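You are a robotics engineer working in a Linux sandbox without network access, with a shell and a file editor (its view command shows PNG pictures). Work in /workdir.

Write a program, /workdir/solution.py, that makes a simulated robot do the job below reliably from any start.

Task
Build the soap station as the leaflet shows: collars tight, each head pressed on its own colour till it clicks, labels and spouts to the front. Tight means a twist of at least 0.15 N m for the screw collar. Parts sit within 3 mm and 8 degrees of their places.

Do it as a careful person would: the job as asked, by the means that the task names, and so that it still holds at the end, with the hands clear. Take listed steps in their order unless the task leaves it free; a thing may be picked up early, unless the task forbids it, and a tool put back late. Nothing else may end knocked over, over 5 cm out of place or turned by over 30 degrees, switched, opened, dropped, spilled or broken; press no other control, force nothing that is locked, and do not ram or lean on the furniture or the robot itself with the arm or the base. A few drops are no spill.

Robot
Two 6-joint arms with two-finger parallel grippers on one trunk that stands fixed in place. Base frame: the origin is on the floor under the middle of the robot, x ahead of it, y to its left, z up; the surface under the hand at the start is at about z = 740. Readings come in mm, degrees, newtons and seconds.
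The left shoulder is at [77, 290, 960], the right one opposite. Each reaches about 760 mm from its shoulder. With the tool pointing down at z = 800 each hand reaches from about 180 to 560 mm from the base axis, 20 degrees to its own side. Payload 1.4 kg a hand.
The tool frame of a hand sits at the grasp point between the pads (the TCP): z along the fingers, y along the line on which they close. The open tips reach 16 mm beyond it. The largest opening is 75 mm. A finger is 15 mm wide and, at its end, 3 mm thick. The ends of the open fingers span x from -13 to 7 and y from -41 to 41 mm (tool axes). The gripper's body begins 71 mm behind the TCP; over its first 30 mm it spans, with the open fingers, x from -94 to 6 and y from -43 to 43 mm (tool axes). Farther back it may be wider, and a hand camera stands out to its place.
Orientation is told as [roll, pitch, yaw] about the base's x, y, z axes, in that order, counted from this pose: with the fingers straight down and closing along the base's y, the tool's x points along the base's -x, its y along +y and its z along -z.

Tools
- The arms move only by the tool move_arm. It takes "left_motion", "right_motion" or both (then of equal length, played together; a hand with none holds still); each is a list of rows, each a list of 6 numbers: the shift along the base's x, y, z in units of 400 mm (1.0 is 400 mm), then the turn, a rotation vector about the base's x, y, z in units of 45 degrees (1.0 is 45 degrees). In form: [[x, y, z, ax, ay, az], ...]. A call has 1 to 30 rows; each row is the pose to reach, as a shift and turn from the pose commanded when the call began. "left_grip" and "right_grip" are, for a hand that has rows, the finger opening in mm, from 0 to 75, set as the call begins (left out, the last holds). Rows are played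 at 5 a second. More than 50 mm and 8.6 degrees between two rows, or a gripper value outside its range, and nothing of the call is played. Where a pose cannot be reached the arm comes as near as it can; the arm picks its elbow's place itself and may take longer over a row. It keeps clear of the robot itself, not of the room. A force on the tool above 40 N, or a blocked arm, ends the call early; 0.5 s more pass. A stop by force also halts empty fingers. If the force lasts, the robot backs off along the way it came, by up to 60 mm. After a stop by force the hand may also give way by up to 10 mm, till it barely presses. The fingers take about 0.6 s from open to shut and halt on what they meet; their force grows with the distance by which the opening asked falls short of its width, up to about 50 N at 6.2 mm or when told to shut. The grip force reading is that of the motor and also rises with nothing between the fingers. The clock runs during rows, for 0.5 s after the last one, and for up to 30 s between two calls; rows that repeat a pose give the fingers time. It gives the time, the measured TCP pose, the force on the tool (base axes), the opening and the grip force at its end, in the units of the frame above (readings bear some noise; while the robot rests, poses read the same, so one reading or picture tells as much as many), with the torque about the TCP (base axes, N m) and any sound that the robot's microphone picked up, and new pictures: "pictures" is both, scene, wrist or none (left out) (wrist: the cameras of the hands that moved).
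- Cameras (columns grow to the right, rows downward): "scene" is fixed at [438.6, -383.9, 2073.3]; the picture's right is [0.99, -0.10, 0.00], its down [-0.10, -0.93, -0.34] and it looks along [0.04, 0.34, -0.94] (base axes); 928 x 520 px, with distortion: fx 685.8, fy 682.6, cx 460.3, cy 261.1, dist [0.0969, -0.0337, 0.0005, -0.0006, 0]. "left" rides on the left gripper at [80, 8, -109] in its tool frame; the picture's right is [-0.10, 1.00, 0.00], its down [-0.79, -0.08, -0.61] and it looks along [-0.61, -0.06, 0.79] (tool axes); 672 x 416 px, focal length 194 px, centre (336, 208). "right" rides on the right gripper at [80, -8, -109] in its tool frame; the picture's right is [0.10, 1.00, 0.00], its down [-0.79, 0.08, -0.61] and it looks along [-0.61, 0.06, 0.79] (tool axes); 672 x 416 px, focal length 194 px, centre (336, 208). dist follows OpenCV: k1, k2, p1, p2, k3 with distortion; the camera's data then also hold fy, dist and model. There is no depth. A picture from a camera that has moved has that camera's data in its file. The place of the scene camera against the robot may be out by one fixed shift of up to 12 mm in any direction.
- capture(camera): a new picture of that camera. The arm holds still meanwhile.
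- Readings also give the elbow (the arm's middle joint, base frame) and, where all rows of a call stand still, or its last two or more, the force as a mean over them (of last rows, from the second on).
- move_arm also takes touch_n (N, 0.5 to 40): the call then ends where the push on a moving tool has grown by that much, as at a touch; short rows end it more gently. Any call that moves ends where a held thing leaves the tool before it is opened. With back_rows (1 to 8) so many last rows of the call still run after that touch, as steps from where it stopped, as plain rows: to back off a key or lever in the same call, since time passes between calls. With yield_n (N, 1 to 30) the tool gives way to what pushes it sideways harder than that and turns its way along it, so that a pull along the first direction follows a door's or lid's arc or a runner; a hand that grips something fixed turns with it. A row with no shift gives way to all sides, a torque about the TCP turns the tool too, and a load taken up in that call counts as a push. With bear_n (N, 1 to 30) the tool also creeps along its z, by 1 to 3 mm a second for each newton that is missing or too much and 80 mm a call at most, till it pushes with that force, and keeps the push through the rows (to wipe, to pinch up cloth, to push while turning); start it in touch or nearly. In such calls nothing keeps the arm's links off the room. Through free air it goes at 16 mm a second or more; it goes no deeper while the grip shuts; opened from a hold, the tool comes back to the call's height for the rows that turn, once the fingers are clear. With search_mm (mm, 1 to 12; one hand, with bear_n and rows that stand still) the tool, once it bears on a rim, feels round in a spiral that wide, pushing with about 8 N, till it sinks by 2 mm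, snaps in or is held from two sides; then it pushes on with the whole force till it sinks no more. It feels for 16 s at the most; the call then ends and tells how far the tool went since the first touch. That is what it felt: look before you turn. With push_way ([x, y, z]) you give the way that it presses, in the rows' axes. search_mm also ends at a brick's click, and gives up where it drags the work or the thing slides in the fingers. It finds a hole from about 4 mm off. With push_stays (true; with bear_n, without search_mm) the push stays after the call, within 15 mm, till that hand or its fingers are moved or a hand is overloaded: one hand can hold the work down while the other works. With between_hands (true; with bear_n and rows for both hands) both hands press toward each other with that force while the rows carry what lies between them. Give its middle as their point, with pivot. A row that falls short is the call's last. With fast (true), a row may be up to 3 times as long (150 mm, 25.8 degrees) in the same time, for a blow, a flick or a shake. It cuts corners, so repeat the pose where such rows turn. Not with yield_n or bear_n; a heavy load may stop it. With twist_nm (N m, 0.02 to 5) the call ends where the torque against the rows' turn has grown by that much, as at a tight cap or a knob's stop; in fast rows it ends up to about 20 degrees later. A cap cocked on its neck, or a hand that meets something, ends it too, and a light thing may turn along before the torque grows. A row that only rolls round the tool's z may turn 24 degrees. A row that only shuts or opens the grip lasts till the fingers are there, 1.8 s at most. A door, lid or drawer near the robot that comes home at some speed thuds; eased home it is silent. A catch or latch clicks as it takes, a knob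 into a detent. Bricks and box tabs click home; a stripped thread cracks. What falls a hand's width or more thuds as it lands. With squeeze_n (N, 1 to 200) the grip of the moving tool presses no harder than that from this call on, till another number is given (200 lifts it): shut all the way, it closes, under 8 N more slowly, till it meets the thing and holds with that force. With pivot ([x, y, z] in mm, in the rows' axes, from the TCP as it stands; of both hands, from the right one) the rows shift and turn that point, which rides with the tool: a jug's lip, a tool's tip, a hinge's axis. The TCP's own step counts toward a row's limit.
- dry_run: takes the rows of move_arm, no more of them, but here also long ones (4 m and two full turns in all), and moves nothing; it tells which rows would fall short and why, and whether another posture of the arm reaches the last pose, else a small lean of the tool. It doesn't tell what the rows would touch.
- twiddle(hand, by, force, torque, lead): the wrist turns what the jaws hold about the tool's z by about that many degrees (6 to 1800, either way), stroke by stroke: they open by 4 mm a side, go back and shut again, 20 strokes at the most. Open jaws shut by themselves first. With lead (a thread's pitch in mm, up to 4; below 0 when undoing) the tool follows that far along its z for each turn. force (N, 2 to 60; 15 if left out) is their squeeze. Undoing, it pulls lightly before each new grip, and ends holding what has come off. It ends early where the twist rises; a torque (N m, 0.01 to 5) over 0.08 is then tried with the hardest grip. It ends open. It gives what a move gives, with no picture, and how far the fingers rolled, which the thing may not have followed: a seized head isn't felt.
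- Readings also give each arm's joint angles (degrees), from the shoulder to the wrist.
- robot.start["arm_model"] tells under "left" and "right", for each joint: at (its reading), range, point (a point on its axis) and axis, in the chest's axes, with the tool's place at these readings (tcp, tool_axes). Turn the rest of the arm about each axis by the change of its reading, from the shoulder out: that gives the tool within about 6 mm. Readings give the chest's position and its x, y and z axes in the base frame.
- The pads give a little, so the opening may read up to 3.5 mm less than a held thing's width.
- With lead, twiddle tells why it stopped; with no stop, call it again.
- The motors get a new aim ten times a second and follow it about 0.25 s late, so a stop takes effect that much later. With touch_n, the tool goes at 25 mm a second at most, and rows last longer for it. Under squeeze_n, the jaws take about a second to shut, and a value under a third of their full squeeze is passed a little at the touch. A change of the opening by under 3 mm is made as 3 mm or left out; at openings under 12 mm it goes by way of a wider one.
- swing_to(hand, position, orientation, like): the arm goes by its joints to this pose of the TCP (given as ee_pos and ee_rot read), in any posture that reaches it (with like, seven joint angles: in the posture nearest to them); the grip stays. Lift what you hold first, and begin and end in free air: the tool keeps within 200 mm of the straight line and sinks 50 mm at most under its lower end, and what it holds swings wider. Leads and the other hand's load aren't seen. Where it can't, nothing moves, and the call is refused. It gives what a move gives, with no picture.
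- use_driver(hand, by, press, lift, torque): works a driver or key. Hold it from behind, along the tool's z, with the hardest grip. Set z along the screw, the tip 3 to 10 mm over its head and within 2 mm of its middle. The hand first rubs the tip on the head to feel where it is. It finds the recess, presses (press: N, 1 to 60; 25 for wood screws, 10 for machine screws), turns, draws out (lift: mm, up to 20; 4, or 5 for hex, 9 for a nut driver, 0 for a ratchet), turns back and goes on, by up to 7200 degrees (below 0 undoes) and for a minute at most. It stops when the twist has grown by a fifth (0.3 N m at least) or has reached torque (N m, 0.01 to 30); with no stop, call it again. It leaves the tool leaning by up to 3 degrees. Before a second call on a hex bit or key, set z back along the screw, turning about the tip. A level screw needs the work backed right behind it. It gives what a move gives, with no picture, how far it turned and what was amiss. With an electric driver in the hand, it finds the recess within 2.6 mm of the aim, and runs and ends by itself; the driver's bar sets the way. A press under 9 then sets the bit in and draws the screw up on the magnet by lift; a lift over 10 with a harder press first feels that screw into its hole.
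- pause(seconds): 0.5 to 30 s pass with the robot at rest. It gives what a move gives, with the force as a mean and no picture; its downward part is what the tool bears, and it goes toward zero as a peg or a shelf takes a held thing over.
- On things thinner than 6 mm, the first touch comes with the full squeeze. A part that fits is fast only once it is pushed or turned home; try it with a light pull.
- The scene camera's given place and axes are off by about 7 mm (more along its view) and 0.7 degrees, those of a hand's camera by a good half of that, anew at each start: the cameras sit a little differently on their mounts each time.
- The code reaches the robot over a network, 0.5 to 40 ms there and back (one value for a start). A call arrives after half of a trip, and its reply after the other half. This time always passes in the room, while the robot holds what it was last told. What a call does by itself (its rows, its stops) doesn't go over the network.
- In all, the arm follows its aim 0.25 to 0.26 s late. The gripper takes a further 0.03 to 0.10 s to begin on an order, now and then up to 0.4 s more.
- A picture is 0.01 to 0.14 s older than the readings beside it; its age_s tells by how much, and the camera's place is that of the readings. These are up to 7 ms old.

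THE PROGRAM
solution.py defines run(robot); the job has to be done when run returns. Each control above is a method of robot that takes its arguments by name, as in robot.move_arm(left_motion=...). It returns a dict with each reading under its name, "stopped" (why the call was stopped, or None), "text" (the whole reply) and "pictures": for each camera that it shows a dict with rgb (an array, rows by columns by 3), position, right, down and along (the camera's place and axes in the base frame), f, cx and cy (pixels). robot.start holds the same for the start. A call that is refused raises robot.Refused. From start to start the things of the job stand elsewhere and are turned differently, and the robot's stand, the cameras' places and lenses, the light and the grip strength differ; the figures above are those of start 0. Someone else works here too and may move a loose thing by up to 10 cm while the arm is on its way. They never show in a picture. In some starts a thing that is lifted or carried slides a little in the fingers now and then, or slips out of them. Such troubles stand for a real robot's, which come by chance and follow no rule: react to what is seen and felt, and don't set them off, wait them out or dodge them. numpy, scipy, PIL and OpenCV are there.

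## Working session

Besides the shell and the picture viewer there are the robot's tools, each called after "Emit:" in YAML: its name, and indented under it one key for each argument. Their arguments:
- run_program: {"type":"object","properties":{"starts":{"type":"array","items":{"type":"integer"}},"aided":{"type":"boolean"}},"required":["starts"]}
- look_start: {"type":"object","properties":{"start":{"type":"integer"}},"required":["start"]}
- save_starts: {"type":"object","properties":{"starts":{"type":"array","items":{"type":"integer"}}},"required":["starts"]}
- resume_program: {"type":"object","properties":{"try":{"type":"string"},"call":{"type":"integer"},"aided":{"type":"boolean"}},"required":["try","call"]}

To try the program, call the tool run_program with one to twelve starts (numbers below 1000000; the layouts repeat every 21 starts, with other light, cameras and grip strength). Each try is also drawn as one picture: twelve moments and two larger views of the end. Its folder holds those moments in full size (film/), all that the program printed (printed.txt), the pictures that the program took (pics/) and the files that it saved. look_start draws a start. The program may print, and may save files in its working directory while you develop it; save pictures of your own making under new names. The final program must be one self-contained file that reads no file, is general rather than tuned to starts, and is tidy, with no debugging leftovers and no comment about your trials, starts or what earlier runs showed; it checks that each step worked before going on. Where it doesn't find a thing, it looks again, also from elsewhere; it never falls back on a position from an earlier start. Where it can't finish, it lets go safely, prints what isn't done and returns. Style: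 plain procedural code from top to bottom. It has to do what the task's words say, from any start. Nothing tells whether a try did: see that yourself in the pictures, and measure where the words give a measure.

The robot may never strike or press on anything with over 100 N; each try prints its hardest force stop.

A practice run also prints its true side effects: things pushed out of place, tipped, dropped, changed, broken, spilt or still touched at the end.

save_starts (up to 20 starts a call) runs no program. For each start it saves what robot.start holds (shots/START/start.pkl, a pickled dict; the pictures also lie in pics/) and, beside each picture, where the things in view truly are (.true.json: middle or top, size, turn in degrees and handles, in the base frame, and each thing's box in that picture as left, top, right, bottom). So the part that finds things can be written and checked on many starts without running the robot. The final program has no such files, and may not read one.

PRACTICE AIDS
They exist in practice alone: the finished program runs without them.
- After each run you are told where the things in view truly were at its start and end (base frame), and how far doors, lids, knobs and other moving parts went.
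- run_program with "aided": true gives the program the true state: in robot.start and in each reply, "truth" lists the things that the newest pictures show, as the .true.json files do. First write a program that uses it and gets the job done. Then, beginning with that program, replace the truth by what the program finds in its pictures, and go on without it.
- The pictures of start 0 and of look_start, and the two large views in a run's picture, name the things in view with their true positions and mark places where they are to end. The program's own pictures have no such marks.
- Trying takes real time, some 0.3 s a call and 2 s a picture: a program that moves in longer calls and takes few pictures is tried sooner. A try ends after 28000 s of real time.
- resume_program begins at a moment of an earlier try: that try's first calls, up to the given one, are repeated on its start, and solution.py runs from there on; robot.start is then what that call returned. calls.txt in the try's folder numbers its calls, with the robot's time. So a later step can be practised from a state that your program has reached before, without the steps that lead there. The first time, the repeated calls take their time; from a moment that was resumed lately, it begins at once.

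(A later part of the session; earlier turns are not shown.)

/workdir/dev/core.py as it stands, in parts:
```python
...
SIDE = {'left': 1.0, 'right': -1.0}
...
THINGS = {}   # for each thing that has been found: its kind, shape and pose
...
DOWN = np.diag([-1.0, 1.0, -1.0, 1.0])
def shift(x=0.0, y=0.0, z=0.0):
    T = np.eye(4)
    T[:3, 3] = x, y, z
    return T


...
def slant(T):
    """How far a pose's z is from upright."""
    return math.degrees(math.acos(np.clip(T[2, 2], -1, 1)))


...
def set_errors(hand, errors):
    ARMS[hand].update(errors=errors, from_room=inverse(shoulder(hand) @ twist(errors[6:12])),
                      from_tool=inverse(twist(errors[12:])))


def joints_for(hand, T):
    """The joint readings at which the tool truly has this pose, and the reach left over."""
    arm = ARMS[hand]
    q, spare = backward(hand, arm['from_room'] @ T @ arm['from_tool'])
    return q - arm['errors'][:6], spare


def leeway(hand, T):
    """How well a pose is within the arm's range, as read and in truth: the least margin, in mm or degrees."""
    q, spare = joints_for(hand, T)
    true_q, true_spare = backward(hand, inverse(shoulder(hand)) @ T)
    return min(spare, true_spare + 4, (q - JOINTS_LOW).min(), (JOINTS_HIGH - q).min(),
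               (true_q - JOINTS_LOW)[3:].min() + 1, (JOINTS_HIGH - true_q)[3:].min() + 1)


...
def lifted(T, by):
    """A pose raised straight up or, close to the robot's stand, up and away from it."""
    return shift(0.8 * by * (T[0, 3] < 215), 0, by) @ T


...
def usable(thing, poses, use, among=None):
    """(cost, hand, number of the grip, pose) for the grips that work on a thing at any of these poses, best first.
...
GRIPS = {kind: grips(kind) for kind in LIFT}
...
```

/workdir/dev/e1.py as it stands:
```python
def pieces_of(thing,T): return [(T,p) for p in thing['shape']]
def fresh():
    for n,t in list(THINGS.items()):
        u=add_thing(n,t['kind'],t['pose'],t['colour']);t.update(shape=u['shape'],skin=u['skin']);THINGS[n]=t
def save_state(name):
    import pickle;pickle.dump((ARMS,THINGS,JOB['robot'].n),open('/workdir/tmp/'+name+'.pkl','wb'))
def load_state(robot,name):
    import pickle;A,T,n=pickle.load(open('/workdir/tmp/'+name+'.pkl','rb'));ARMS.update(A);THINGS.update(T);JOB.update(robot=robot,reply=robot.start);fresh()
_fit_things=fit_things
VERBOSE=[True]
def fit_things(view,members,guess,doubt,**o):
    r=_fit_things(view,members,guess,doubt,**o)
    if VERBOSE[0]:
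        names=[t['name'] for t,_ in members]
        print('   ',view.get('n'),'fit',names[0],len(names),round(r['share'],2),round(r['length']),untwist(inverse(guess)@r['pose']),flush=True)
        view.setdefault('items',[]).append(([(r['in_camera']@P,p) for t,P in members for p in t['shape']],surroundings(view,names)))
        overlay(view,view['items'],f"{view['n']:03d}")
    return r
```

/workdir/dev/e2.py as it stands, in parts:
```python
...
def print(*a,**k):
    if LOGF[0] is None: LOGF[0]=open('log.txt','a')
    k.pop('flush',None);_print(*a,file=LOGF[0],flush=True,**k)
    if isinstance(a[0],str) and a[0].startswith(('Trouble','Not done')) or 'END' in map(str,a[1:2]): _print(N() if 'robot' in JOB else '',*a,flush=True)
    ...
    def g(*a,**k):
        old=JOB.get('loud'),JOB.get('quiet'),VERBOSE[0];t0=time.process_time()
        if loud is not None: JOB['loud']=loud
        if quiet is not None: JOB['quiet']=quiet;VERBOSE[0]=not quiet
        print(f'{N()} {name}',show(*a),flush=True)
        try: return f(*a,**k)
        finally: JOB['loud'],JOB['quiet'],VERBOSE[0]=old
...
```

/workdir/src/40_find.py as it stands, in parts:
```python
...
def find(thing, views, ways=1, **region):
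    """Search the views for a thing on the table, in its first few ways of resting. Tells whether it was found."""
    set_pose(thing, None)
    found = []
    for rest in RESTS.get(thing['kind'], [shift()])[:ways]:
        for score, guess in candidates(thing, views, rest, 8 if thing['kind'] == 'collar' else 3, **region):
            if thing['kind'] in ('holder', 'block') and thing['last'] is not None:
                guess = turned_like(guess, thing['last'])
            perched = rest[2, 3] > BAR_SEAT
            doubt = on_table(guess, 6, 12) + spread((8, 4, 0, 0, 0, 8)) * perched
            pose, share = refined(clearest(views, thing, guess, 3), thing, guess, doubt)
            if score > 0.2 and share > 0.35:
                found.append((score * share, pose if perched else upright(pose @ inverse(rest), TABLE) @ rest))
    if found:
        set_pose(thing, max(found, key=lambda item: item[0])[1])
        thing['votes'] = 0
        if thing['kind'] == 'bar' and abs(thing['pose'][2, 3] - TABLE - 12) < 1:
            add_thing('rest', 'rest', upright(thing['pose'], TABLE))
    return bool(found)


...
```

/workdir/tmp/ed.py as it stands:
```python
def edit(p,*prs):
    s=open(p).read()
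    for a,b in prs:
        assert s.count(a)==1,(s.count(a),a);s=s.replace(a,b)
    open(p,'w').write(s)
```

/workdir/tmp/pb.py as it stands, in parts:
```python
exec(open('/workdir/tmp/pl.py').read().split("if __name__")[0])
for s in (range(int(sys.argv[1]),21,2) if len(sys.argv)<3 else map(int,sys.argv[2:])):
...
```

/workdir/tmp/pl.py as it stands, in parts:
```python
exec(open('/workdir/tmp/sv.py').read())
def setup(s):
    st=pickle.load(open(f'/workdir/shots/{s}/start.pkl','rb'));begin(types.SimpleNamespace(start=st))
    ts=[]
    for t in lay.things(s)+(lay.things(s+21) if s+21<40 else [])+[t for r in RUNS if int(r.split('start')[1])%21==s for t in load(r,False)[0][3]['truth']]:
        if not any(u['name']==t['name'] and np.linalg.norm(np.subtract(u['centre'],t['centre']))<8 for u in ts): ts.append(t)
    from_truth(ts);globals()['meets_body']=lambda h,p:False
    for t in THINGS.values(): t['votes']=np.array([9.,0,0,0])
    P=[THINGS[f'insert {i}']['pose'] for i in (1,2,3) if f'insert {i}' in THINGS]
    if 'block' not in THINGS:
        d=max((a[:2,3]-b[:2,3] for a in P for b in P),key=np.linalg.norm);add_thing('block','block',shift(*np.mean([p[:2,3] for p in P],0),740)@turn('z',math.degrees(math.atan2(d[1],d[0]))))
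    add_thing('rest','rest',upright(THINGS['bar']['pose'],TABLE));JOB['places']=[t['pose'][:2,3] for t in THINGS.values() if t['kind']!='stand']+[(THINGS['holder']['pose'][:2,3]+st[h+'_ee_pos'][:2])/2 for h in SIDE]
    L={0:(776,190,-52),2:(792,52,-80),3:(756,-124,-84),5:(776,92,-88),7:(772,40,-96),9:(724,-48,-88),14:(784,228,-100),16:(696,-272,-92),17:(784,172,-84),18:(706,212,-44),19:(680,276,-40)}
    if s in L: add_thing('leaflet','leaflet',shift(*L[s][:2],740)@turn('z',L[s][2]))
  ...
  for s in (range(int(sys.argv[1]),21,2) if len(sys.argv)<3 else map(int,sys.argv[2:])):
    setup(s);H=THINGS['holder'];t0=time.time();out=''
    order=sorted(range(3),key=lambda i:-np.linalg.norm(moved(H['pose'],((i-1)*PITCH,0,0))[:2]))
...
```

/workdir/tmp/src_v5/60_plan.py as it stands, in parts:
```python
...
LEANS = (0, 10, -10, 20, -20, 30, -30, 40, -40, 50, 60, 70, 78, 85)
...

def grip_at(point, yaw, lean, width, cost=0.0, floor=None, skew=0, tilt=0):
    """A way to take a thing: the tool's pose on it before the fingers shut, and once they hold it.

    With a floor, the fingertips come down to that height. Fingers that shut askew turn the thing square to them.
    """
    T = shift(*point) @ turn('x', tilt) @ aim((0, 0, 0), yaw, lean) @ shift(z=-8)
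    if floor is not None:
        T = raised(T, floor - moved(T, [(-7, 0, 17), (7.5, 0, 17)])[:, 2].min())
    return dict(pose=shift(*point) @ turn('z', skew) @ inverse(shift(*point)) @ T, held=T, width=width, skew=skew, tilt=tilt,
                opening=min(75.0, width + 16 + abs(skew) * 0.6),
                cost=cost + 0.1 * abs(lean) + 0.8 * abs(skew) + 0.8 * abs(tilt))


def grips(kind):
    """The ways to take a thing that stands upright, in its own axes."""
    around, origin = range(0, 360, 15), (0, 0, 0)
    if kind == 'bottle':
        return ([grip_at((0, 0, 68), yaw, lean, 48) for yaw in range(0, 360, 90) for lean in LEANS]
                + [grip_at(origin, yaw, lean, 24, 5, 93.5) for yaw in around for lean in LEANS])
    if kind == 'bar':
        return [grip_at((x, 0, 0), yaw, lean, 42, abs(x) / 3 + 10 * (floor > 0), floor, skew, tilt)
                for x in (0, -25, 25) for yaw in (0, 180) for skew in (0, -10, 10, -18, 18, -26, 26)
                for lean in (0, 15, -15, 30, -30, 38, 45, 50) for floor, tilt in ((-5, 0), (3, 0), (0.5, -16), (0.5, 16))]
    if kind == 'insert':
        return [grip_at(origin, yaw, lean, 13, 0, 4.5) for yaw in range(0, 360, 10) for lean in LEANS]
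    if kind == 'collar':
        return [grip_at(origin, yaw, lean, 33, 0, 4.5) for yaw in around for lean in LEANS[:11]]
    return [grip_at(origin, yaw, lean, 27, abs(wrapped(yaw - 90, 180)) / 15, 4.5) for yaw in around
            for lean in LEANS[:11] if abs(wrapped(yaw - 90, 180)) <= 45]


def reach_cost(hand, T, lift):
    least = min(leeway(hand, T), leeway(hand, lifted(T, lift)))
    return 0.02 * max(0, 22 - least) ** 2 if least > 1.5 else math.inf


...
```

View /workdir/tmp/m.png

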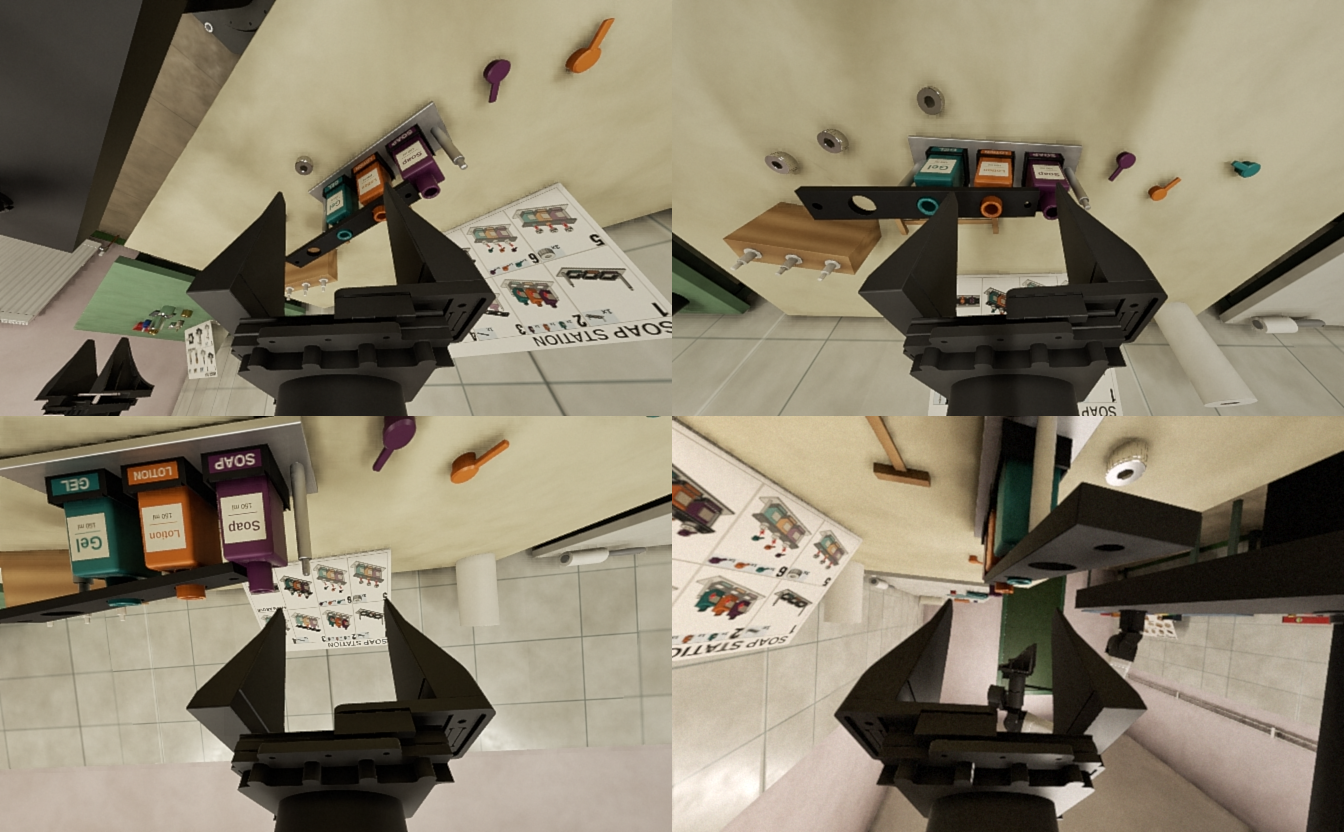

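```bash
cd /workdir && python - <<'E'
exec(open('tmp/ed.py').read())
edit('src/40_find.py',('''            if score > 0.2 and share > 0.35:''','''            if share > 0.35 and (score > 0.2 or thing['kind'] == 'holder'):'''))
edit('tmp/pl.py',('''    setup(s);H=''','''    setup(s)
    for h in SIDE: set_errors(h,np.array(dict(p=[0,0,1.4,5.5,0,0,0,-1,0,30,0,-5,0,0,0,0,0,-4],m=[0,0,-1.1,-3.3,0,0,0,0,0,-17,0,-5,0,0,0,0,0,-4],z=[0]*18)[os.environ.get('E','z')],float))
    H='''))
E
python build.py dev/aid.py dev/e1.py dev/e2.py; export OMP_NUM_THREADS=1; (E=p timeout 560 python tmp/pl.py 0 $(seq 0 20) > tmp/pl_p.txt 2>&1 &  E=m timeout 560 python tmp/pl.py 0 $(seq 0 20) > tmp/pl_m.txt 2>&1; wait); cut -c1-230 tmp/pl_p.txt; echo; cut -c1-230 tmp/pl_m.txt
```

```text
0  boL:4/40 boL:2/20 boR:0/0 baL:9/30 inL:23/70 inR:23/78 inR:24/85 coR:8/40 coR:3/20 coR:5/40 heL*RELAY:14/-20 heR:6/40 heL*RELAY:6/-10 heL:5/40 heR:2/20 24 s
1  boL:0/0 boL:4/40 boLn:16/50 baL:5/15 inR:21/50 inR:20/40 inR:20/40 coL:5/40 coL:2/-10 coR:3/20 heL:13/-10 heL:12/-10 heL:2/20 18 s
2  boLn:8/30 boL:1/0 boLn:10/50 baR*RELAY:19/45s-10 baL:6/15 inR:20/40 inR:20/40 inR:19/30 coR:4/-20 coR:4/30 coR:3/20 heL*RELAY:8/30 heL:5/30 heL:8/0 heL:8/-20 25 s
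3  boL:2/10 boL:5/50 boL*RELAY:3/30 boR:0/0 baR:18/30s-10 inR:20/40 inR:20/40 inR:20/40 coR:4/30 coR:3/20 coR:2/0 heL:2/20 heL*RELAY:3/0 heR:3/20 heL*RELAY:6/0 heL:3/30 31 s
4  boL:3/-10 boL:1/10 boL:1/0 baL:5/15 inR:20/40 inR:19/30 inR:19/30 coL:1/0 coR:4/30 coR:3/20 heL:1/10 heL:1/10 heL:2/20 21 s
5  boL:5/50 boL:6/60 boL:7/10 baL*RELAY:25/45s18 baL:6/15 inR:20/40 inR:21/50 inR:20/40 coL:4/30 coL:5/40 coL:5/30 heL:4/40 heL:11/0 heL:3/20 23 s
6  boL:3/10 boL:0/0 boLn:9/40 baL*RELAY:17/45s10 baL:4/15 inR:19/30 inR:20/40 inR:19/30 coL:3/20 coL:5/40 coR:4/30 heL:3/30 heL:5/40 heL:2/20 23 s
7  boLn:7/20 boLn:15/70 boL*RELAY:7/40 boR:2/20 baL*RELAY:43/47t24s10 baL:4/15 inR:21/50 inR:21/50 inR:21/50 coR:3/20 coR:5/40 coR:4/30 heL:3/30 heL:2/10 heL:2/20 25 s
8  boL:6/60 boL:3/20 boLn:8/30 baL*RELAY:16/45 baR:5/15 inR:20/40 inR:20/40 inR:21/50 coR:4/30 coR:3/20 coR:3/10 heL:4/30 heL:3/30 heL:4/40 21 s
9  boL:4/40 boL:2/20 boL:3/30 baR:4/15 inR:20/40 inR:19/30 inR:19/30 coR:1/0 coR:1/0 coR:1/0 heL*RELAY:2/0 heR:1/10 heR:4/40 heR:3/30 31 s
10  boL:1/0 boL:2/20 boLn:10/50 baL*RELAY:28/45s18 baL:5/15 inR:21/50 inR:20/40 inR:20/40 coL:2/10 coR:4/30 coR:3/20 heL:3/10 heL:2/20 heL:15/20 20 s
11  boL:7/10 boL:4/30 boLn:7/20 baL:10/-15 inR:20/40 inR:19/30 inR:18/20 coL:3/20 coR:8/-10 coR:2/10 heL:6/20 heL:2/20 heL:3/30 20 s
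12  boL:13/-10 boRn:8/-10 boL:4/10 baR*RELAY:20/45s-10 baL:7/15 inR:20/40 inR:19/30 inR:19/30 coR:5/40 coR:3/20 coR:4/30 heL:2/20 heL*RELAY:5/0 heL:4/30 heL:13/50 23 s
13  boL*RELAY:7/60 boL:0/0 boL:3/30 boLn:7/20 baL:11/30 inR:21/50 inR:21/50 inR:21/50 coL:5/40 coR:4/30 coR:3/20 heL:2/20 heL:2/20 heL:3/20 20 s
14  boLn:7/20 boL:4/40 boL:1/0 baL*RELAY:28/14t17 baL:4/0 inR:22/60 inR:21/50 inR:20/40 coL:4/-20 coL:2/10 coL:3/20 heL:7/-20 heL:6/0 heL:5/-10 28 s
15  boR:1/0 boL*RELAY:6/40 boL:1/10 boL:3/30 baR*RELAY:20/45s-10 baR:7/15 inR:18/20 inR:20/40 inR:19/30 coR:3/20 coR:4/30 coR:3/20 heR:4/30 heL:4/20 heR:3/20 24 s
16  boL:6/60 boR:0/0 boLn:10/50 baR:3/0 inR:19/30 inR:20/30 inR:20/40 coR:1/0 coR:1/0 coR:1/0 heR:3/30 heR:2/20 heR:4/10 22 s
17  boL:0/0 boLn:16/60 boL:6/20 baL:22/-30 inR:21/50 inR:20/40 inR:19/30 coL:2/10 coL:4/30 coR:4/30 heL*RELAY:2/0 heL:2/10 heL:2/20 heL:3/20 21 s
18  boL:3/20 boL:1/10 boL:0/0 baL:9/30 inR:23/78 inR:23/78 inR:23/78 coR:5/40 coR:5/40 coR:5/40 heL:9/-20 heL:7/-20 heR:15/50 17 s
19  boLn:7/10 boL:0/0 boL:0/0 baL:5/15 inL:23/78 inR:25/85 inR:26/85 coR:4/30 coR:2/-10 coR:3/20 heL:4/-30 heL:3/0 heL:0/0 22 s
20  boL*RELAY:5/0 boL:4/40 boL:6/-20 boL:3/30 baR*RELAY:18/45s-10 baR:4/15 inR:20/40 inR:20/40 inR:20/40 coR:2/10 coR:3/20 coR:3/20 heL:5/40 heL:3/30 heL:4/30 21 s

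0  boL:4/40 boL:3/30 boR:1/0 baL:9/30 inL:23/78 inR:24/85 insert 3:NONE coR:12/50 coR:3/20 coR:5/40 heL*RELAY:20/-20 heR:12/50 heL:11/-30 heR:3/30 21 s
1  boL:0/0 boL:5/50 boL*RELAY:5/30 boL:2/10 baL:6/-15 inR:21/50 inR:20/40 inR:20/40 coL:5/40 coL:4/-20 coR:3/20 heL:16/50 heL*RELAY:3/0 heL:2/20 heL:3/20 21 s
2  boLn:9/40 boL:1/10 boLn:10/50 baR*RELAY:32/50s-10 baL:9/30 inR:20/40 inR:20/40 inR:19/30 coR:4/-20 coR:5/40 coR:4/30 heL*RELAY:7/40 heR:3/20 heL*RELAY:3/0 heL:2/20 heL*RELAY:4/0 heL:3/30 26 s
3  boL:4/20 boL:5/50 boL*RELAY:4/30 boR:0/0 baR*RELAY:17/45s-10 baR:4/15 inR:21/50 inR:20/40 inR:20/40 coR:4/30 coR:3/20 coR:2/10 heL:3/20 heL*RELAY:4/10 heR:3/30 heL*RELAY:7/0 heL:4/40 32 s
4  boL:5/-20 boL:2/20 boL:1/10 baL:9/30 inR:21/50 inR:20/40 inR:20/40 coL:2/10 coR:4/30 coR:3/20 heL:1/10 heL:2/20 heL:2/20 19 s
5  boL:5/50 boL:6/60 boL:10/10 baL*RELAY:37/45s26 baL:9/30 inR:20/40 inR:22/60 inR:21/50 coL:4/30 coL:5/40 coR:5/40 heL:4/40 heL*RELAY:4/10 heL:2/20 heL:3/30 23 s
6  boLn:7/20 boL:1/0 boLn:10/50 baL*RELAY:22/45s10 baL:4/15 inR:19/30 inR:21/50 inR:20/40 coR:4/20 coR:5/40 coR:4/30 heL:4/30 heL:5/40 heL:3/20 20 s
7  boLn:8/30 boLn:19/70 boL*RELAY:8/40 boR:3/30 baL*RELAY:57/47t24s10 baL:6/15 inR:21/50 inR:21/50 inR:22/60 coR:4/30 coR:5/40 coR:4/30 heL:4/40 heL:2/20 heL:3/30 22 s
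8  boL:12/60 boL:4/30 boLn:10/40 baL*RELAY:26/50 baR:9/30 inR:21/50 inR:21/50 inR:21/50 coR:5/40 coR:4/30 coR:3/20 heL:4/30 heL:3/30 heL:5/40 19 s
9  boL:4/40 boL:3/30 boL:4/40 baR:7/-15 inR:20/40 inR:20/40 inR:19/30 coR:1/0 coR:2/10 coR:2/10 heL*RELAY:2/0 heR:1/10 heR:4/40 heL:4/30 28 s
10  boL:3/0 boL:3/20 boLn:13/60 baL*RELAY:42/45s26 baL:9/30 inR:21/50 inR:20/40 inR:20/40 coL:3/20 coR:5/40 coR:4/30 heL:3/20 heL:3/30 heL*RELAY:4/0 heL:4/30 20 s
11  boL:6/20 boL:7/40 boLn:8/30 baL:17/-30 inR:21/40 inR:19/30 inR:19/30 coL:3/20 coR*RELAY:8/0 coL:3/20 coR:3/20 heL:7/30 heL:2/20 heL:3/30 23 s
12  boL*RELAY:5/30 boL:2/10 boR:8/0 boL:10/20 baR*RELAY:33/50s-10 baL:9/30 inR:21/50 inR:19/30 inR:20/40 coR:5/40 coR:3/20 coR:4/30 heL:2/20 heL*RELAY:6/10 heL:4/40 heL:13/50 24 s
13  boL*RELAY:7/60 boL:0/0 boL:7/60 boL:7/0 baL:18/-15 inR:21/50 inR:22/60 inR:22/60 coL:5/40 coR:4/30 coR:3/20 heL:2/20 heL:2/20 heL:4/20 19 s
14  boLn:8/30 boL:5/50 boL:1/10 baL*RELAY:41/-14t-17s10 baL:5/15 inR:22/60 inR:21/50 inR:21/50 coL:6/-20 coL:3/20 coL:3/20 heL:8/-20 heL:9/0 heL:11/-10 26 s
15  boR:2/10 boL*RELAY:7/40 boL:2/20 boL:4/40 baR:34/-30s-10 inR:19/30 inR:20/40 inR:20/40 coR:3/20 coR:5/30 coR:4/30 heR:4/30 heL:5/20 heR:3/30 18 s
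16  boL:9/60 boR:0/0 boLn:11/60 baR:5/0 inR:20/40 inR:20/40 inR:20/40 coR:2/10 coR:2/10 coR:2/10 heR:3/30 heR:3/30 heR:6/10 20 s
17  boL:1/0 boL*RELAY:7/50 boL:2/10 boLn:9/30 baL*RELAY:26/45s18 baL:7/-15 inR:22/60 inR:21/50 inR:20/40 coL:3/20 coL:5/40 coR:4/30 heL*RELAY:2/0 heL:2/20 heL:2/20 heL:3/30 25 s
18  boL:7/30 boL:1/10 boL:1/0 baL:10/30 inR:23/85 inR:23/85 inR:23/85 coL:6/40 coR:5/40 coR:5/40 heL:11/-30 heL:9/-20 heL:13/50 15 s
19  boLn:8/20 boL:0/0 boL:0/0 baL:9/30 inL:24/85 insert 2:NONE insert 3:NONE coR:4/30 coR:3/20 coR:4/30 heL:7/-30 heL:5/-10 heL:2/0 19 s
20  boL*RELAY:6/0 boL:5/50 boL:5/-10 boLn:9/40 baR*RELAY:29/45s-18 baR:7/15 inR:20/40 inR:20/40 inR:20/40 coR:3/20 coR:4/30 coR:3/20 heL:7/40 heL:3/30 heL:4/40 20 s
```

```bash
cd /workdir && cat > tmp/t5.py <<'E'
exec(open('/workdir/tmp/pl.py').read().split("if __name__")[0])
for s in (0,18,19):
    setup(s)
    for k in (0,.5,.75,1,1.4):
        for h in SIDE: set_errors(h,np.array([0,0,-1.1*k,-3.3*k,0,0,0,0,0,-17*k,0,-5,0,0,0,0,0,-4]))
        out=[]
        for n in (1,2,3):
            th=THINGS[f'insert {n}']
            best=max((min(leeway(h,th['pose']@g['pose']),leeway(h,lifted(th['pose']@g['pose'],108))),h,round(slant(g['pose']@DOWN)),joints_for(h,th['pose']@g['pose'])[1]) for h in SIDE for g in GRIPS['insert'])
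            out.append(f"{best[0]:.1f}{best[1][0]}{best[2]}({best[3]:.0f})/{len(usable(th,[th['pose']],'take'))}")
        print(s,k,out,[THINGS[f'insert {n}']['pose'][:2,3] for n in (1,2,3)] if k==0 else '')
E
python tmp/t5.py
```

```text
0 0 ['48.1l85(53)/33', '33.4r85(37)/11', '15.9r85(20)/5'] [array([710.,  16.]), array([746., -32.]), array([782., -80.])]
0 0.5 ['45.4l85(54)/29', '25.6r85(29)/10', '7.8r85(12)/3'] 
0 0.75 ['45.4l85(50)/25', '21.7r85(26)/7', '3.8r85(7)/1'] 
0 1 ['44.3l85(49)/24', '17.8r85(22)/6', '-0.2r85(3)/0'] 
0 1.4 ['39.2l85(43)/18', '11.5r85(15)/4', '-6.7r85(-3)/0'] 
18 0 ['39.1r85(43)/22', '42.9r85(47)/15', '39.9r85(44)/15'] [array([727.,  -2.]), array([746., -58.]), array([ 766., -115.])]
18 0.5 ['31.4r85(35)/15', '35.0r85(39)/12', '31.8r85(36)/10'] 
18 0.75 ['27.6r85(31)/15', '31.0r85(35)/12', '27.7r85(32)/10'] 
18 1 ['23.8r85(28)/14', '27.1r85(31)/8', '23.6r85(27)/10'] 
18 1.4 ['17.7r85(21)/9', '20.7r85(24)/8', '17.0r85(21)/6'] 
19 0 ['31.5l85(35)/7', '4.5r85(8)/2', '11.9r85(16)/4'] [array([756.,  52.]), array([768.,  -7.]), array([781., -65.])]
19 0.5 ['23.6l85(27)/5', '-3.2r85(0)/0', '3.8r85(7)/2'] 
19 0.75 ['19.7l85(23)/4', '-7.1r85(-4)/0', '-0.2r85(3)/0'] 
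19 1 ['15.7l85(19)/2', '-11.0r85(-7)/0', '-4.3r85(-1)/0'] 
19 1.4 ['9.4l85(13)/1', '-17.3r85(-14)/0', '-10.7r85(-7)/0'] 
```

```bash
cd /workdir && python - <<'E'
exec(open('tmp/ed.py').read())
edit('src/60_plan.py',('''floor=None, skew=0, tilt=0):''','''floor=None, skew=0, tilt=0, depth=8.0):'''),
('''    With a floor, the fingertips come down to that height. Fingers that shut askew turn the thing square to them.
''','''    The fingertips reach past the point by the depth; with a floor, they come down to that height.
    Fingers that shut askew turn the thing square to them.
'''),('''@ shift(z=-8)
    if floor''','''@ shift(z=depth - 16)
    if floor'''),
('''        return [grip_at(origin, yaw, lean, 13, 0, 4.5) for yaw in range(0, 360, 10) for lean in LEANS]
''','''        return ([grip_at(origin, yaw, lean, 13, 0, 4.5) for yaw in range(0, 360, 10) for lean in LEANS]
                + [grip_at(origin, yaw, 85, 13, 20, 4.5, depth=3.5) for yaw in range(0, 360, 10)])
'''),('''if least > 1.5 else''','''if least > 0.5 else'''))
E
python build.py dev/aid.py dev/e1.py dev/e2.py; python tmp/t5.py | tail -5; E=m python tmp/pl.py 0 0 19
```

```text
19 0 ['36.0l85(40)/11', '9.0r85(13)/8', '16.3r85(20)/8'] [array([756.,  52.]), array([768.,  -7.]), array([781., -65.])]
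19 0.5 ['28.1l85(32)/7', '1.2r85(5)/1', '8.2r85(12)/6'] 
19 0.75 ['24.1l85(28)/7', '-2.7r85(1)/0', '4.2r85(8)/2'] 
19 1 ['20.1l85(24)/5', '-6.6r85(-3)/0', '0.2r85(4)/0'] 
19 1.4 ['13.8l85(18)/2', '-12.9r85(-9)/0', '-6.3r85(-3)/0'] 
0  boL:4/40 boL:3/30 boR:1/0 baL:9/30 inL:23/78 inR:24/85 inR:51/85 coR:12/50 coR:3/20 coR:5/40 heL*RELAY:20/-20 heR:12/50 heL:11/-30 heR:3/30 23 s
19  boLn:8/20 boL:0/0 boL:0/0 baL:9/30 inL:24/85 insert 2:NONE insert 3:NONE coR:4/30 coR:3/20 coR:4/30 heL:7/-30 heL:5/-10 heL:2/0 22 s
```

Emit:
run_program:
  starts: [164,166,147,153,154,161]
  aided: true

```text
start 164: the program ran to its end; ended at 1293 s after 839 calls; force stops 0; side effects: none; picture: runs/037_start164/film.png
truly, at the start (base frame, mm): soap station holder middle [470.0, 94.0, 799.0], turned -90.0 degrees; locking bar middle [598.0, 44.0, 757.0], turned -88.0 degrees; soap bottle middle [344.0, 322.0, 799.0], turned -101.0 degrees; pump insert middle [623.0, -150.0, 808.0], turned -100.0 degrees; lotion bottle middle [651.0, 533.0, 799.0], turned 87.0 degrees; pump insert middle [613.0, -209.0, 808.0], turned -100.0 degrees; gel bottle middle [607.0, 286.0, 799.0], turned 11.0 degrees; pump insert middle [602.0, -268.0, 808.0], turned -100.0 degrees; screw collar middle [376.0, 2.0, 749.0], turned -140.0 degrees; pump head middle [460.0, 305.0, 749.0], turned 69.0 degrees; screw collar middle [441.0, -160.0, 749.0], turned -125.0 degrees; pump head middle [497.0, 404.0, 749.0], turned -118.0 degrees; screw collar middle [483.0, -263.0, 749.0], turned -128.0 degrees; pump head middle [449.0, 514.0, 749.0], turned -17.0 degrees; pump holder middle [613.0, -209.0, 790.0], turned -100.0 degrees; bar rest middle [598.0, 44.0, 746.0], turned -88.0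 degrees
truly, at the end (base frame, mm): soap station holder middle [470.0, 94.0, 799.0], turned -90.0 degrees; locking bar middle [471.0, 94.0, 848.0], turned -90.0 degrees; soap bottle middle [470.0, 169.0, 811.0], turned -90.0 degrees; pump insert middle [470.0, 19.0, 838.0], turned -100.0 degrees; lotion bottle middle [471.0, 94.0, 811.0], turned -90.0 degrees; pump insert middle [470.0, 94.0, 838.0], turned -94.0 degrees; gel bottle middle [470.0, 19.0, 811.0], turned -90.0 degrees; pump insert middle [470.0, 169.0, 838.0], turned -98.0 degrees; screw collar middle [470.0, 169.0, 867.0], turned -90.0 degrees; pump head middle [456.0, 169.0, 901.0], turned -90.0 degrees; screw collar middle [471.0, 94.0, 867.0], turned -134.0 degrees; pump head middle [457.0, 94.0, 901.0], turned -90.0 degrees; screw collar middle [470.0, 19.0, 867.0], turned -139.0 degrees; pump head middle [457.0, 19.0, 901.0], turned -90.0 degrees; pump holder middle [613.0, -209.0, 790.0], turned -100.0 degrees
839 839 END 1293 s; fitted 13

start 166: the program ran to its end; ended at 1280 s after 822 calls; force stops 0; side effects: none; picture: runs/037_start166/film.png
truly, at the start (base frame, mm): soap station holder middle [351.0, 23.0, 799.0], turned -36.0 degrees; locking bar middle [576.0, 154.0, 757.0], turned -20.0 degrees; soap bottle middle [355.0, 371.0, 799.0], turned -50.0 degrees; pump insert middle [756.0, 52.0, 808.0], turned -78.0 degrees; lotion bottle middle [424.0, 310.0, 799.0], turned 72.0 degrees; pump insert middle [768.0, -7.0, 808.0], turned -78.0 degrees; gel bottle middle [448.0, 403.0, 799.0], turned 130.0 degrees; pump insert middle [781.0, -65.0, 808.0], turned -78.0 degrees; screw collar middle [587.0, -53.0, 749.0], turned 1.0 degrees; pump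 head middle [345.0, 196.0, 749.0], turned -63.0 degrees; screw collar middle [564.0, -167.0, 749.0], turned -51.0 degrees; pump head middle [311.0, 280.0, 749.0], turned 87.0 degrees; screw collar middle [609.0, -264.0, 749.0], turned 114.0 degrees; pump head middle [245.0, 445.0, 749.0], turned -30.0 degrees; bar rest middle [576.0, 154.0, 746.0], turned -20.0 degrees
truly, at the end (base frame, mm): soap station holder middle [351.0, 23.0, 799.0], turned -36.0 degrees; locking bar middle [352.0, 23.0, 848.0], turned -36.0 degrees; soap bottle middle [291.0, 66.0, 811.0], turned -36.0 degrees; pump insert middle [412.0, -21.0, 838.0], turned -64.0 degrees; lotion bottle middle [351.0, 23.0, 811.0], turned -36.0 degrees; gel bottle middle [412.0, -22.0, 811.0], turned -36.0 degrees; pump insert middle [351.0, 23.0, 838.0], turned -97.0 degrees; screw collar middle [291.0, 66.0, 867.0], turned -18.0 degrees; pump head middle [283.0, 55.0, 901.0], turned -36.0 degrees; screw collar middle [412.0, -22.0, 867.0], turned -69.0 degrees; pump head middle [343.0, 12.0, 901.0], turned -36.0 degrees; screw collar middle [351.0, 23.0, 867.0], turned 111.0 degrees; pump head middle [404.0, -32.0, 901.0], turned -36.0 degrees; kitchen roll middle [410.0, 834.0, 855.0], turned -45.0 degrees
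822 822 END 1280 s; fitted 13

start 147: the program ran to its end; ended at 1311 s after 868 calls; force stops 0; side effects: none; picture: runs/037_start147/film.png
truly, at the start (base frame, mm): soap station holder middle [449.0, -71.0, 799.0], turned -24.0 degrees; locking bar middle [515.0, 106.0, 757.0], turned -63.0 degrees; soap bottle middle [257.0, 40.0, 799.0], turned 91.0 degrees; pump insert middle [710.0, 16.0, 808.0], turned -53.0 degrees; lotion bottle middle [513.0, 379.0, 799.0], turned 16.0 degrees; pump insert middle [746.0, -32.0, 808.0], turned -53.0 degrees; gel bottle middle [370.0, 293.0, 799.0], turned -35.0 degrees; pump insert middle [782.0, -80.0, 808.0], turned -53.0 degrees; screw collar middle [618.0, -55.0, 749.0], turned -68.0 degrees; pump head middle [327.0, 171.0, 749.0], turned -34.0 degrees; screw collar middle [588.0, -227.0, 749.0], turned -47.0 degrees; pump head middle [197.0, 196.0, 749.0], turned -69.0 degrees; screw collar middle [676.0, -220.0, 749.0], turned 29.0 degrees; pump head middle [181.0, 409.0, 749.0], turned 135.0 degrees; bar rest middle [515.0, 106.0, 746.0], turned -63.0 degrees
truly, at the end (base frame, mm): soap station holder middle [449.0, -71.0, 799.0], turned -24.0 degrees; locking bar middle [449.0, -70.0, 848.0], turned -24.0 degrees; soap bottle middle [381.0, -39.0, 811.0], turned -24.0 degrees; pump insert middle [517.0, -102.0, 838.0], turned -66.0 degrees; lotion bottle middle [449.0, -70.0, 811.0], turned -24.0 degrees; pump insert middle [450.0, -70.0, 838.0], turned -55.0 degrees; gel bottle middle [517.0, -101.0, 811.0], turned -24.0 degrees; pump insert middle [381.0, -39.0, 838.0], turned -76.0 degrees; screw collar middle [381.0, -39.0, 867.0], turned -77.0 degrees; pump head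 middle [375.0, -51.0, 901.0], turned -25.0 degrees; screw collar middle [517.0, -101.0, 867.0], turned -43.0 degrees; pump head middle [444.0, -82.0, 901.0], turned -25.0 degrees; screw collar middle [449.0, -70.0, 867.0], turned 7.0 degrees; pump head middle [512.0, -114.0, 901.0], turned -24.0 degrees; kitchen roll middle [410.0, 834.0, 855.0], turned -45.0 degrees
868 868 END 1311 s; fitted 13

start 153: the program ran to its end; ended at 1406 s after 945 calls; force stops 0; side effects: none; picture: runs/037_start153/film.png
truly, at the start (base frame, mm): soap station holder middle [441.0, 72.0, 799.0], turned -78.0 degrees; locking bar middle [591.0, 80.0, 757.0], turned -92.0 degrees; soap bottle middle [394.0, 457.0, 799.0], turned 25.0 degrees; pump insert middle [548.0, -137.0, 808.0], turned -89.0 degrees; lotion bottle middle [629.0, 491.0, 799.0], turned 28.0 degrees; pump insert middle [549.0, -197.0, 808.0], turned -89.0 degrees; gel bottle middle [517.0, 377.0, 799.0], turned -86.0 degrees; pump insert middle [550.0, -257.0, 808.0], turned -89.0 degrees; screw collar middle [377.0, -146.0, 749.0], turned -151.0 degrees; pump head middle [378.0, 260.0, 749.0], turned -129.0 degrees; screw collar middle [469.0, -136.0, 749.0], turned -92.0 degrees; pump head middle [374.0, 351.0, 749.0], turned -103.0 degrees; screw collar middle [357.0, -246.0, 749.0], turned -77.0 degrees; pump head middle [476.0, 478.0, 749.0], turned -78.0 degrees; pump holder middle [549.0, -197.0, 790.0], turned -89.0 degrees; bar rest middle [591.0, 80.0, 746.0], turned -92.0 degrees
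truly, at the end (base frame, mm): soap station holder middle [441.0, 72.0, 799.0], turned -78.0 degrees; locking bar middle [441.0, 72.0, 848.0], turned -78.0 degrees; soap bottle middle [426.0, 145.0, 811.0], turned -79.0 degrees; lotion bottle middle [441.0, 71.0, 811.0], turned -77.0 degrees; pump insert middle [426.0, 145.0, 838.0], turned -87.0 degrees; gel bottle middle [456.0, -2.0, 811.0], turned -78.0 degrees; pump insert middle [457.0, -2.0, 838.0], turned -85.0 degrees; screw collar middle [456.0, -2.0, 867.0], turned -164.0 degrees; pump head middle [413.0, 142.0, 901.0], turned -77.0 degrees; screw collar middle [426.0, 145.0, 867.0], turned -108.0 degrees; pump head middle [428.0, 68.0, 901.0], turned -77.0 degrees; screw collar middle [441.0, 71.0, 867.0], turned -72.0 degrees; pump head middle [444.0, -5.0, 901.0], turned -78.0 degrees; pump holder middle [549.0, -197.0, 790.0], turned -89.0 degrees
75 Trouble: the teal bottle has slid down in the fingers
612 Trouble: the collar 1 is no longer where it was
945 945 END 1406 s; fitted 13

start 154: the program ran to its end; ended at 1313 s after 853 calls; force stops 0; side effects: none; picture: runs/037_start154/film.png
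truly, at the start (base frame, mm): soap station holder middle [458.0, 59.0, 799.0], turned -81.0 degrees; locking bar middle [675.0, 44.0, 757.0], turned -83.0 degrees; soap bottle middle [759.0, 354.0, 799.0], turned -152.0 degrees; pump insert middle [664.0, -204.0, 808.0], turned -76.0 degrees; lotion bottle middle [664.0, 246.0, 799.0], turned 89.0 degrees; pump insert middle [678.0, -262.0, 808.0], turned -76.0 degrees; gel bottle middle [464.0, 462.0, 799.0], turned -90.0 degrees; pump insert middle [693.0, -320.0, 808.0], turned -76.0 degrees; screw collar middle [571.0, -134.0, 749.0], turned 141.0 degrees; pump head middle [526.0, 243.0, 749.0], turned -120.0 degrees; screw collar middle [549.0, -193.0, 749.0], turned -88.0 degrees; pump head middle [406.0, 356.0, 749.0], turned -133.0 degrees; screw collar middle [434.0, -307.0, 749.0], turned -143.0 degrees; pump head middle [537.0, 348.0, 749.0], turned -110.0 degrees
truly, at the end (base frame, mm): soap station holder middle [458.0, 59.0, 799.0], turned -81.0 degrees; locking bar middle [458.0, 59.0, 848.0], turned -81.0 degrees; soap bottle middle [447.0, 133.0, 811.0], turned -82.0 degrees; lotion bottle middle [458.0, 59.0, 811.0], turned -81.0 degrees; pump insert middle [447.0, 133.0, 838.0], turned -72.0 degrees; gel bottle middle [470.0, -15.0, 811.0], turned -81.0 degrees; pump insert middle [470.0, -15.0, 838.0], turned -78.0 degrees; screw collar middle [458.0, 59.0, 867.0], turned 125.0 degrees; pump head middle [434.0, 131.0, 901.0], turned -81.0 degrees; screw collar middle [447.0, 133.0, 867.0], turned -107.0 degrees; pump head middle [445.0, 57.0, 901.0], turned -81.0 degrees; screw collar middle [470.0, -15.0, 867.0], turned -155.0 degrees; pump head middle [456.0, -17.0, 901.0], turned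 -81.0 degrees
853 853 END 1313 s; fitted 13

start 161: the program ran to its end; ended at 1317 s after 850 calls; force stops 0; side effects: none; picture: runs/037_start161/film.png
truly, at the start (base frame, mm): soap station holder middle [434.0, 115.0, 799.0], turned 90.0 degrees; locking bar middle [627.0, 158.0, 757.0], turned -100.0 degrees; soap bottle middle [365.0, 313.0, 799.0], turned 132.0 degrees; pump insert middle [682.0, -120.0, 808.0], turned -114.0 degrees; lotion bottle middle [621.0, 523.0, 799.0], turned 134.0 degrees; pump insert middle [657.0, -175.0, 808.0], turned -114.0 degrees; gel bottle middle [566.0, 374.0, 799.0], turned 99.0 degrees; pump insert middle [633.0, -230.0, 808.0], turned -114.0 degrees; screw collar middle [462.0, -72.0, 749.0], turned -125.0 degrees; pump head middle [451.0, 310.0, 749.0], turned -106.0 degrees; screw collar middle [359.0, -60.0, 749.0], turned -88.0 degrees; pump head middle [479.0, 390.0, 749.0], turned -84.0 degrees; screw collar middle [345.0, -148.0, 749.0], turned -73.0 degrees; pump head middle [447.0, 497.0, 749.0], turned -26.0 degrees; bar rest middle [627.0, 158.0, 746.0], turned -100.0 degrees; pump holder middle [657.0, -175.0, 790.0], turned -114.0 degrees
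truly, at the end (base frame, mm): soap station holder middle [434.0, 115.0, 799.0], turned 90.0 degrees; locking bar middle [434.0, 115.0, 848.0], turned -90.0 degrees; soap bottle middle [434.0, 39.0, 811.0], turned 90.0 degrees; pump insert middle [434.0, 39.0, 838.0], turned -105.0 degrees; lotion bottle middle [435.0, 114.0, 811.0], turned 90.0 degrees; pump insert middle [435.0, 114.0, 838.0], turned -99.0 degrees; gel bottle middle [434.0, 189.0, 811.0], turned 90.0 degrees; pump insert middle [434.0, 189.0, 838.0], turned 102.0 degrees; screw collar middle [434.0, 39.0, 867.0], turned -155.0 degrees; pump head middle [447.0, 39.0, 901.0], turned 90.0 degrees; screw collar middle [434.0, 189.0, 867.0], turned 43.0 degrees; pump head middle [448.0, 114.0, 901.0], turned 90.0 degrees; screw collar middle [435.0, 114.0, 867.0], turned -49.0 degrees; pump head middle [447.0, 189.0, 901.0], turned 90.0 degrees
850 850 END 1317 s; fitted 13
```

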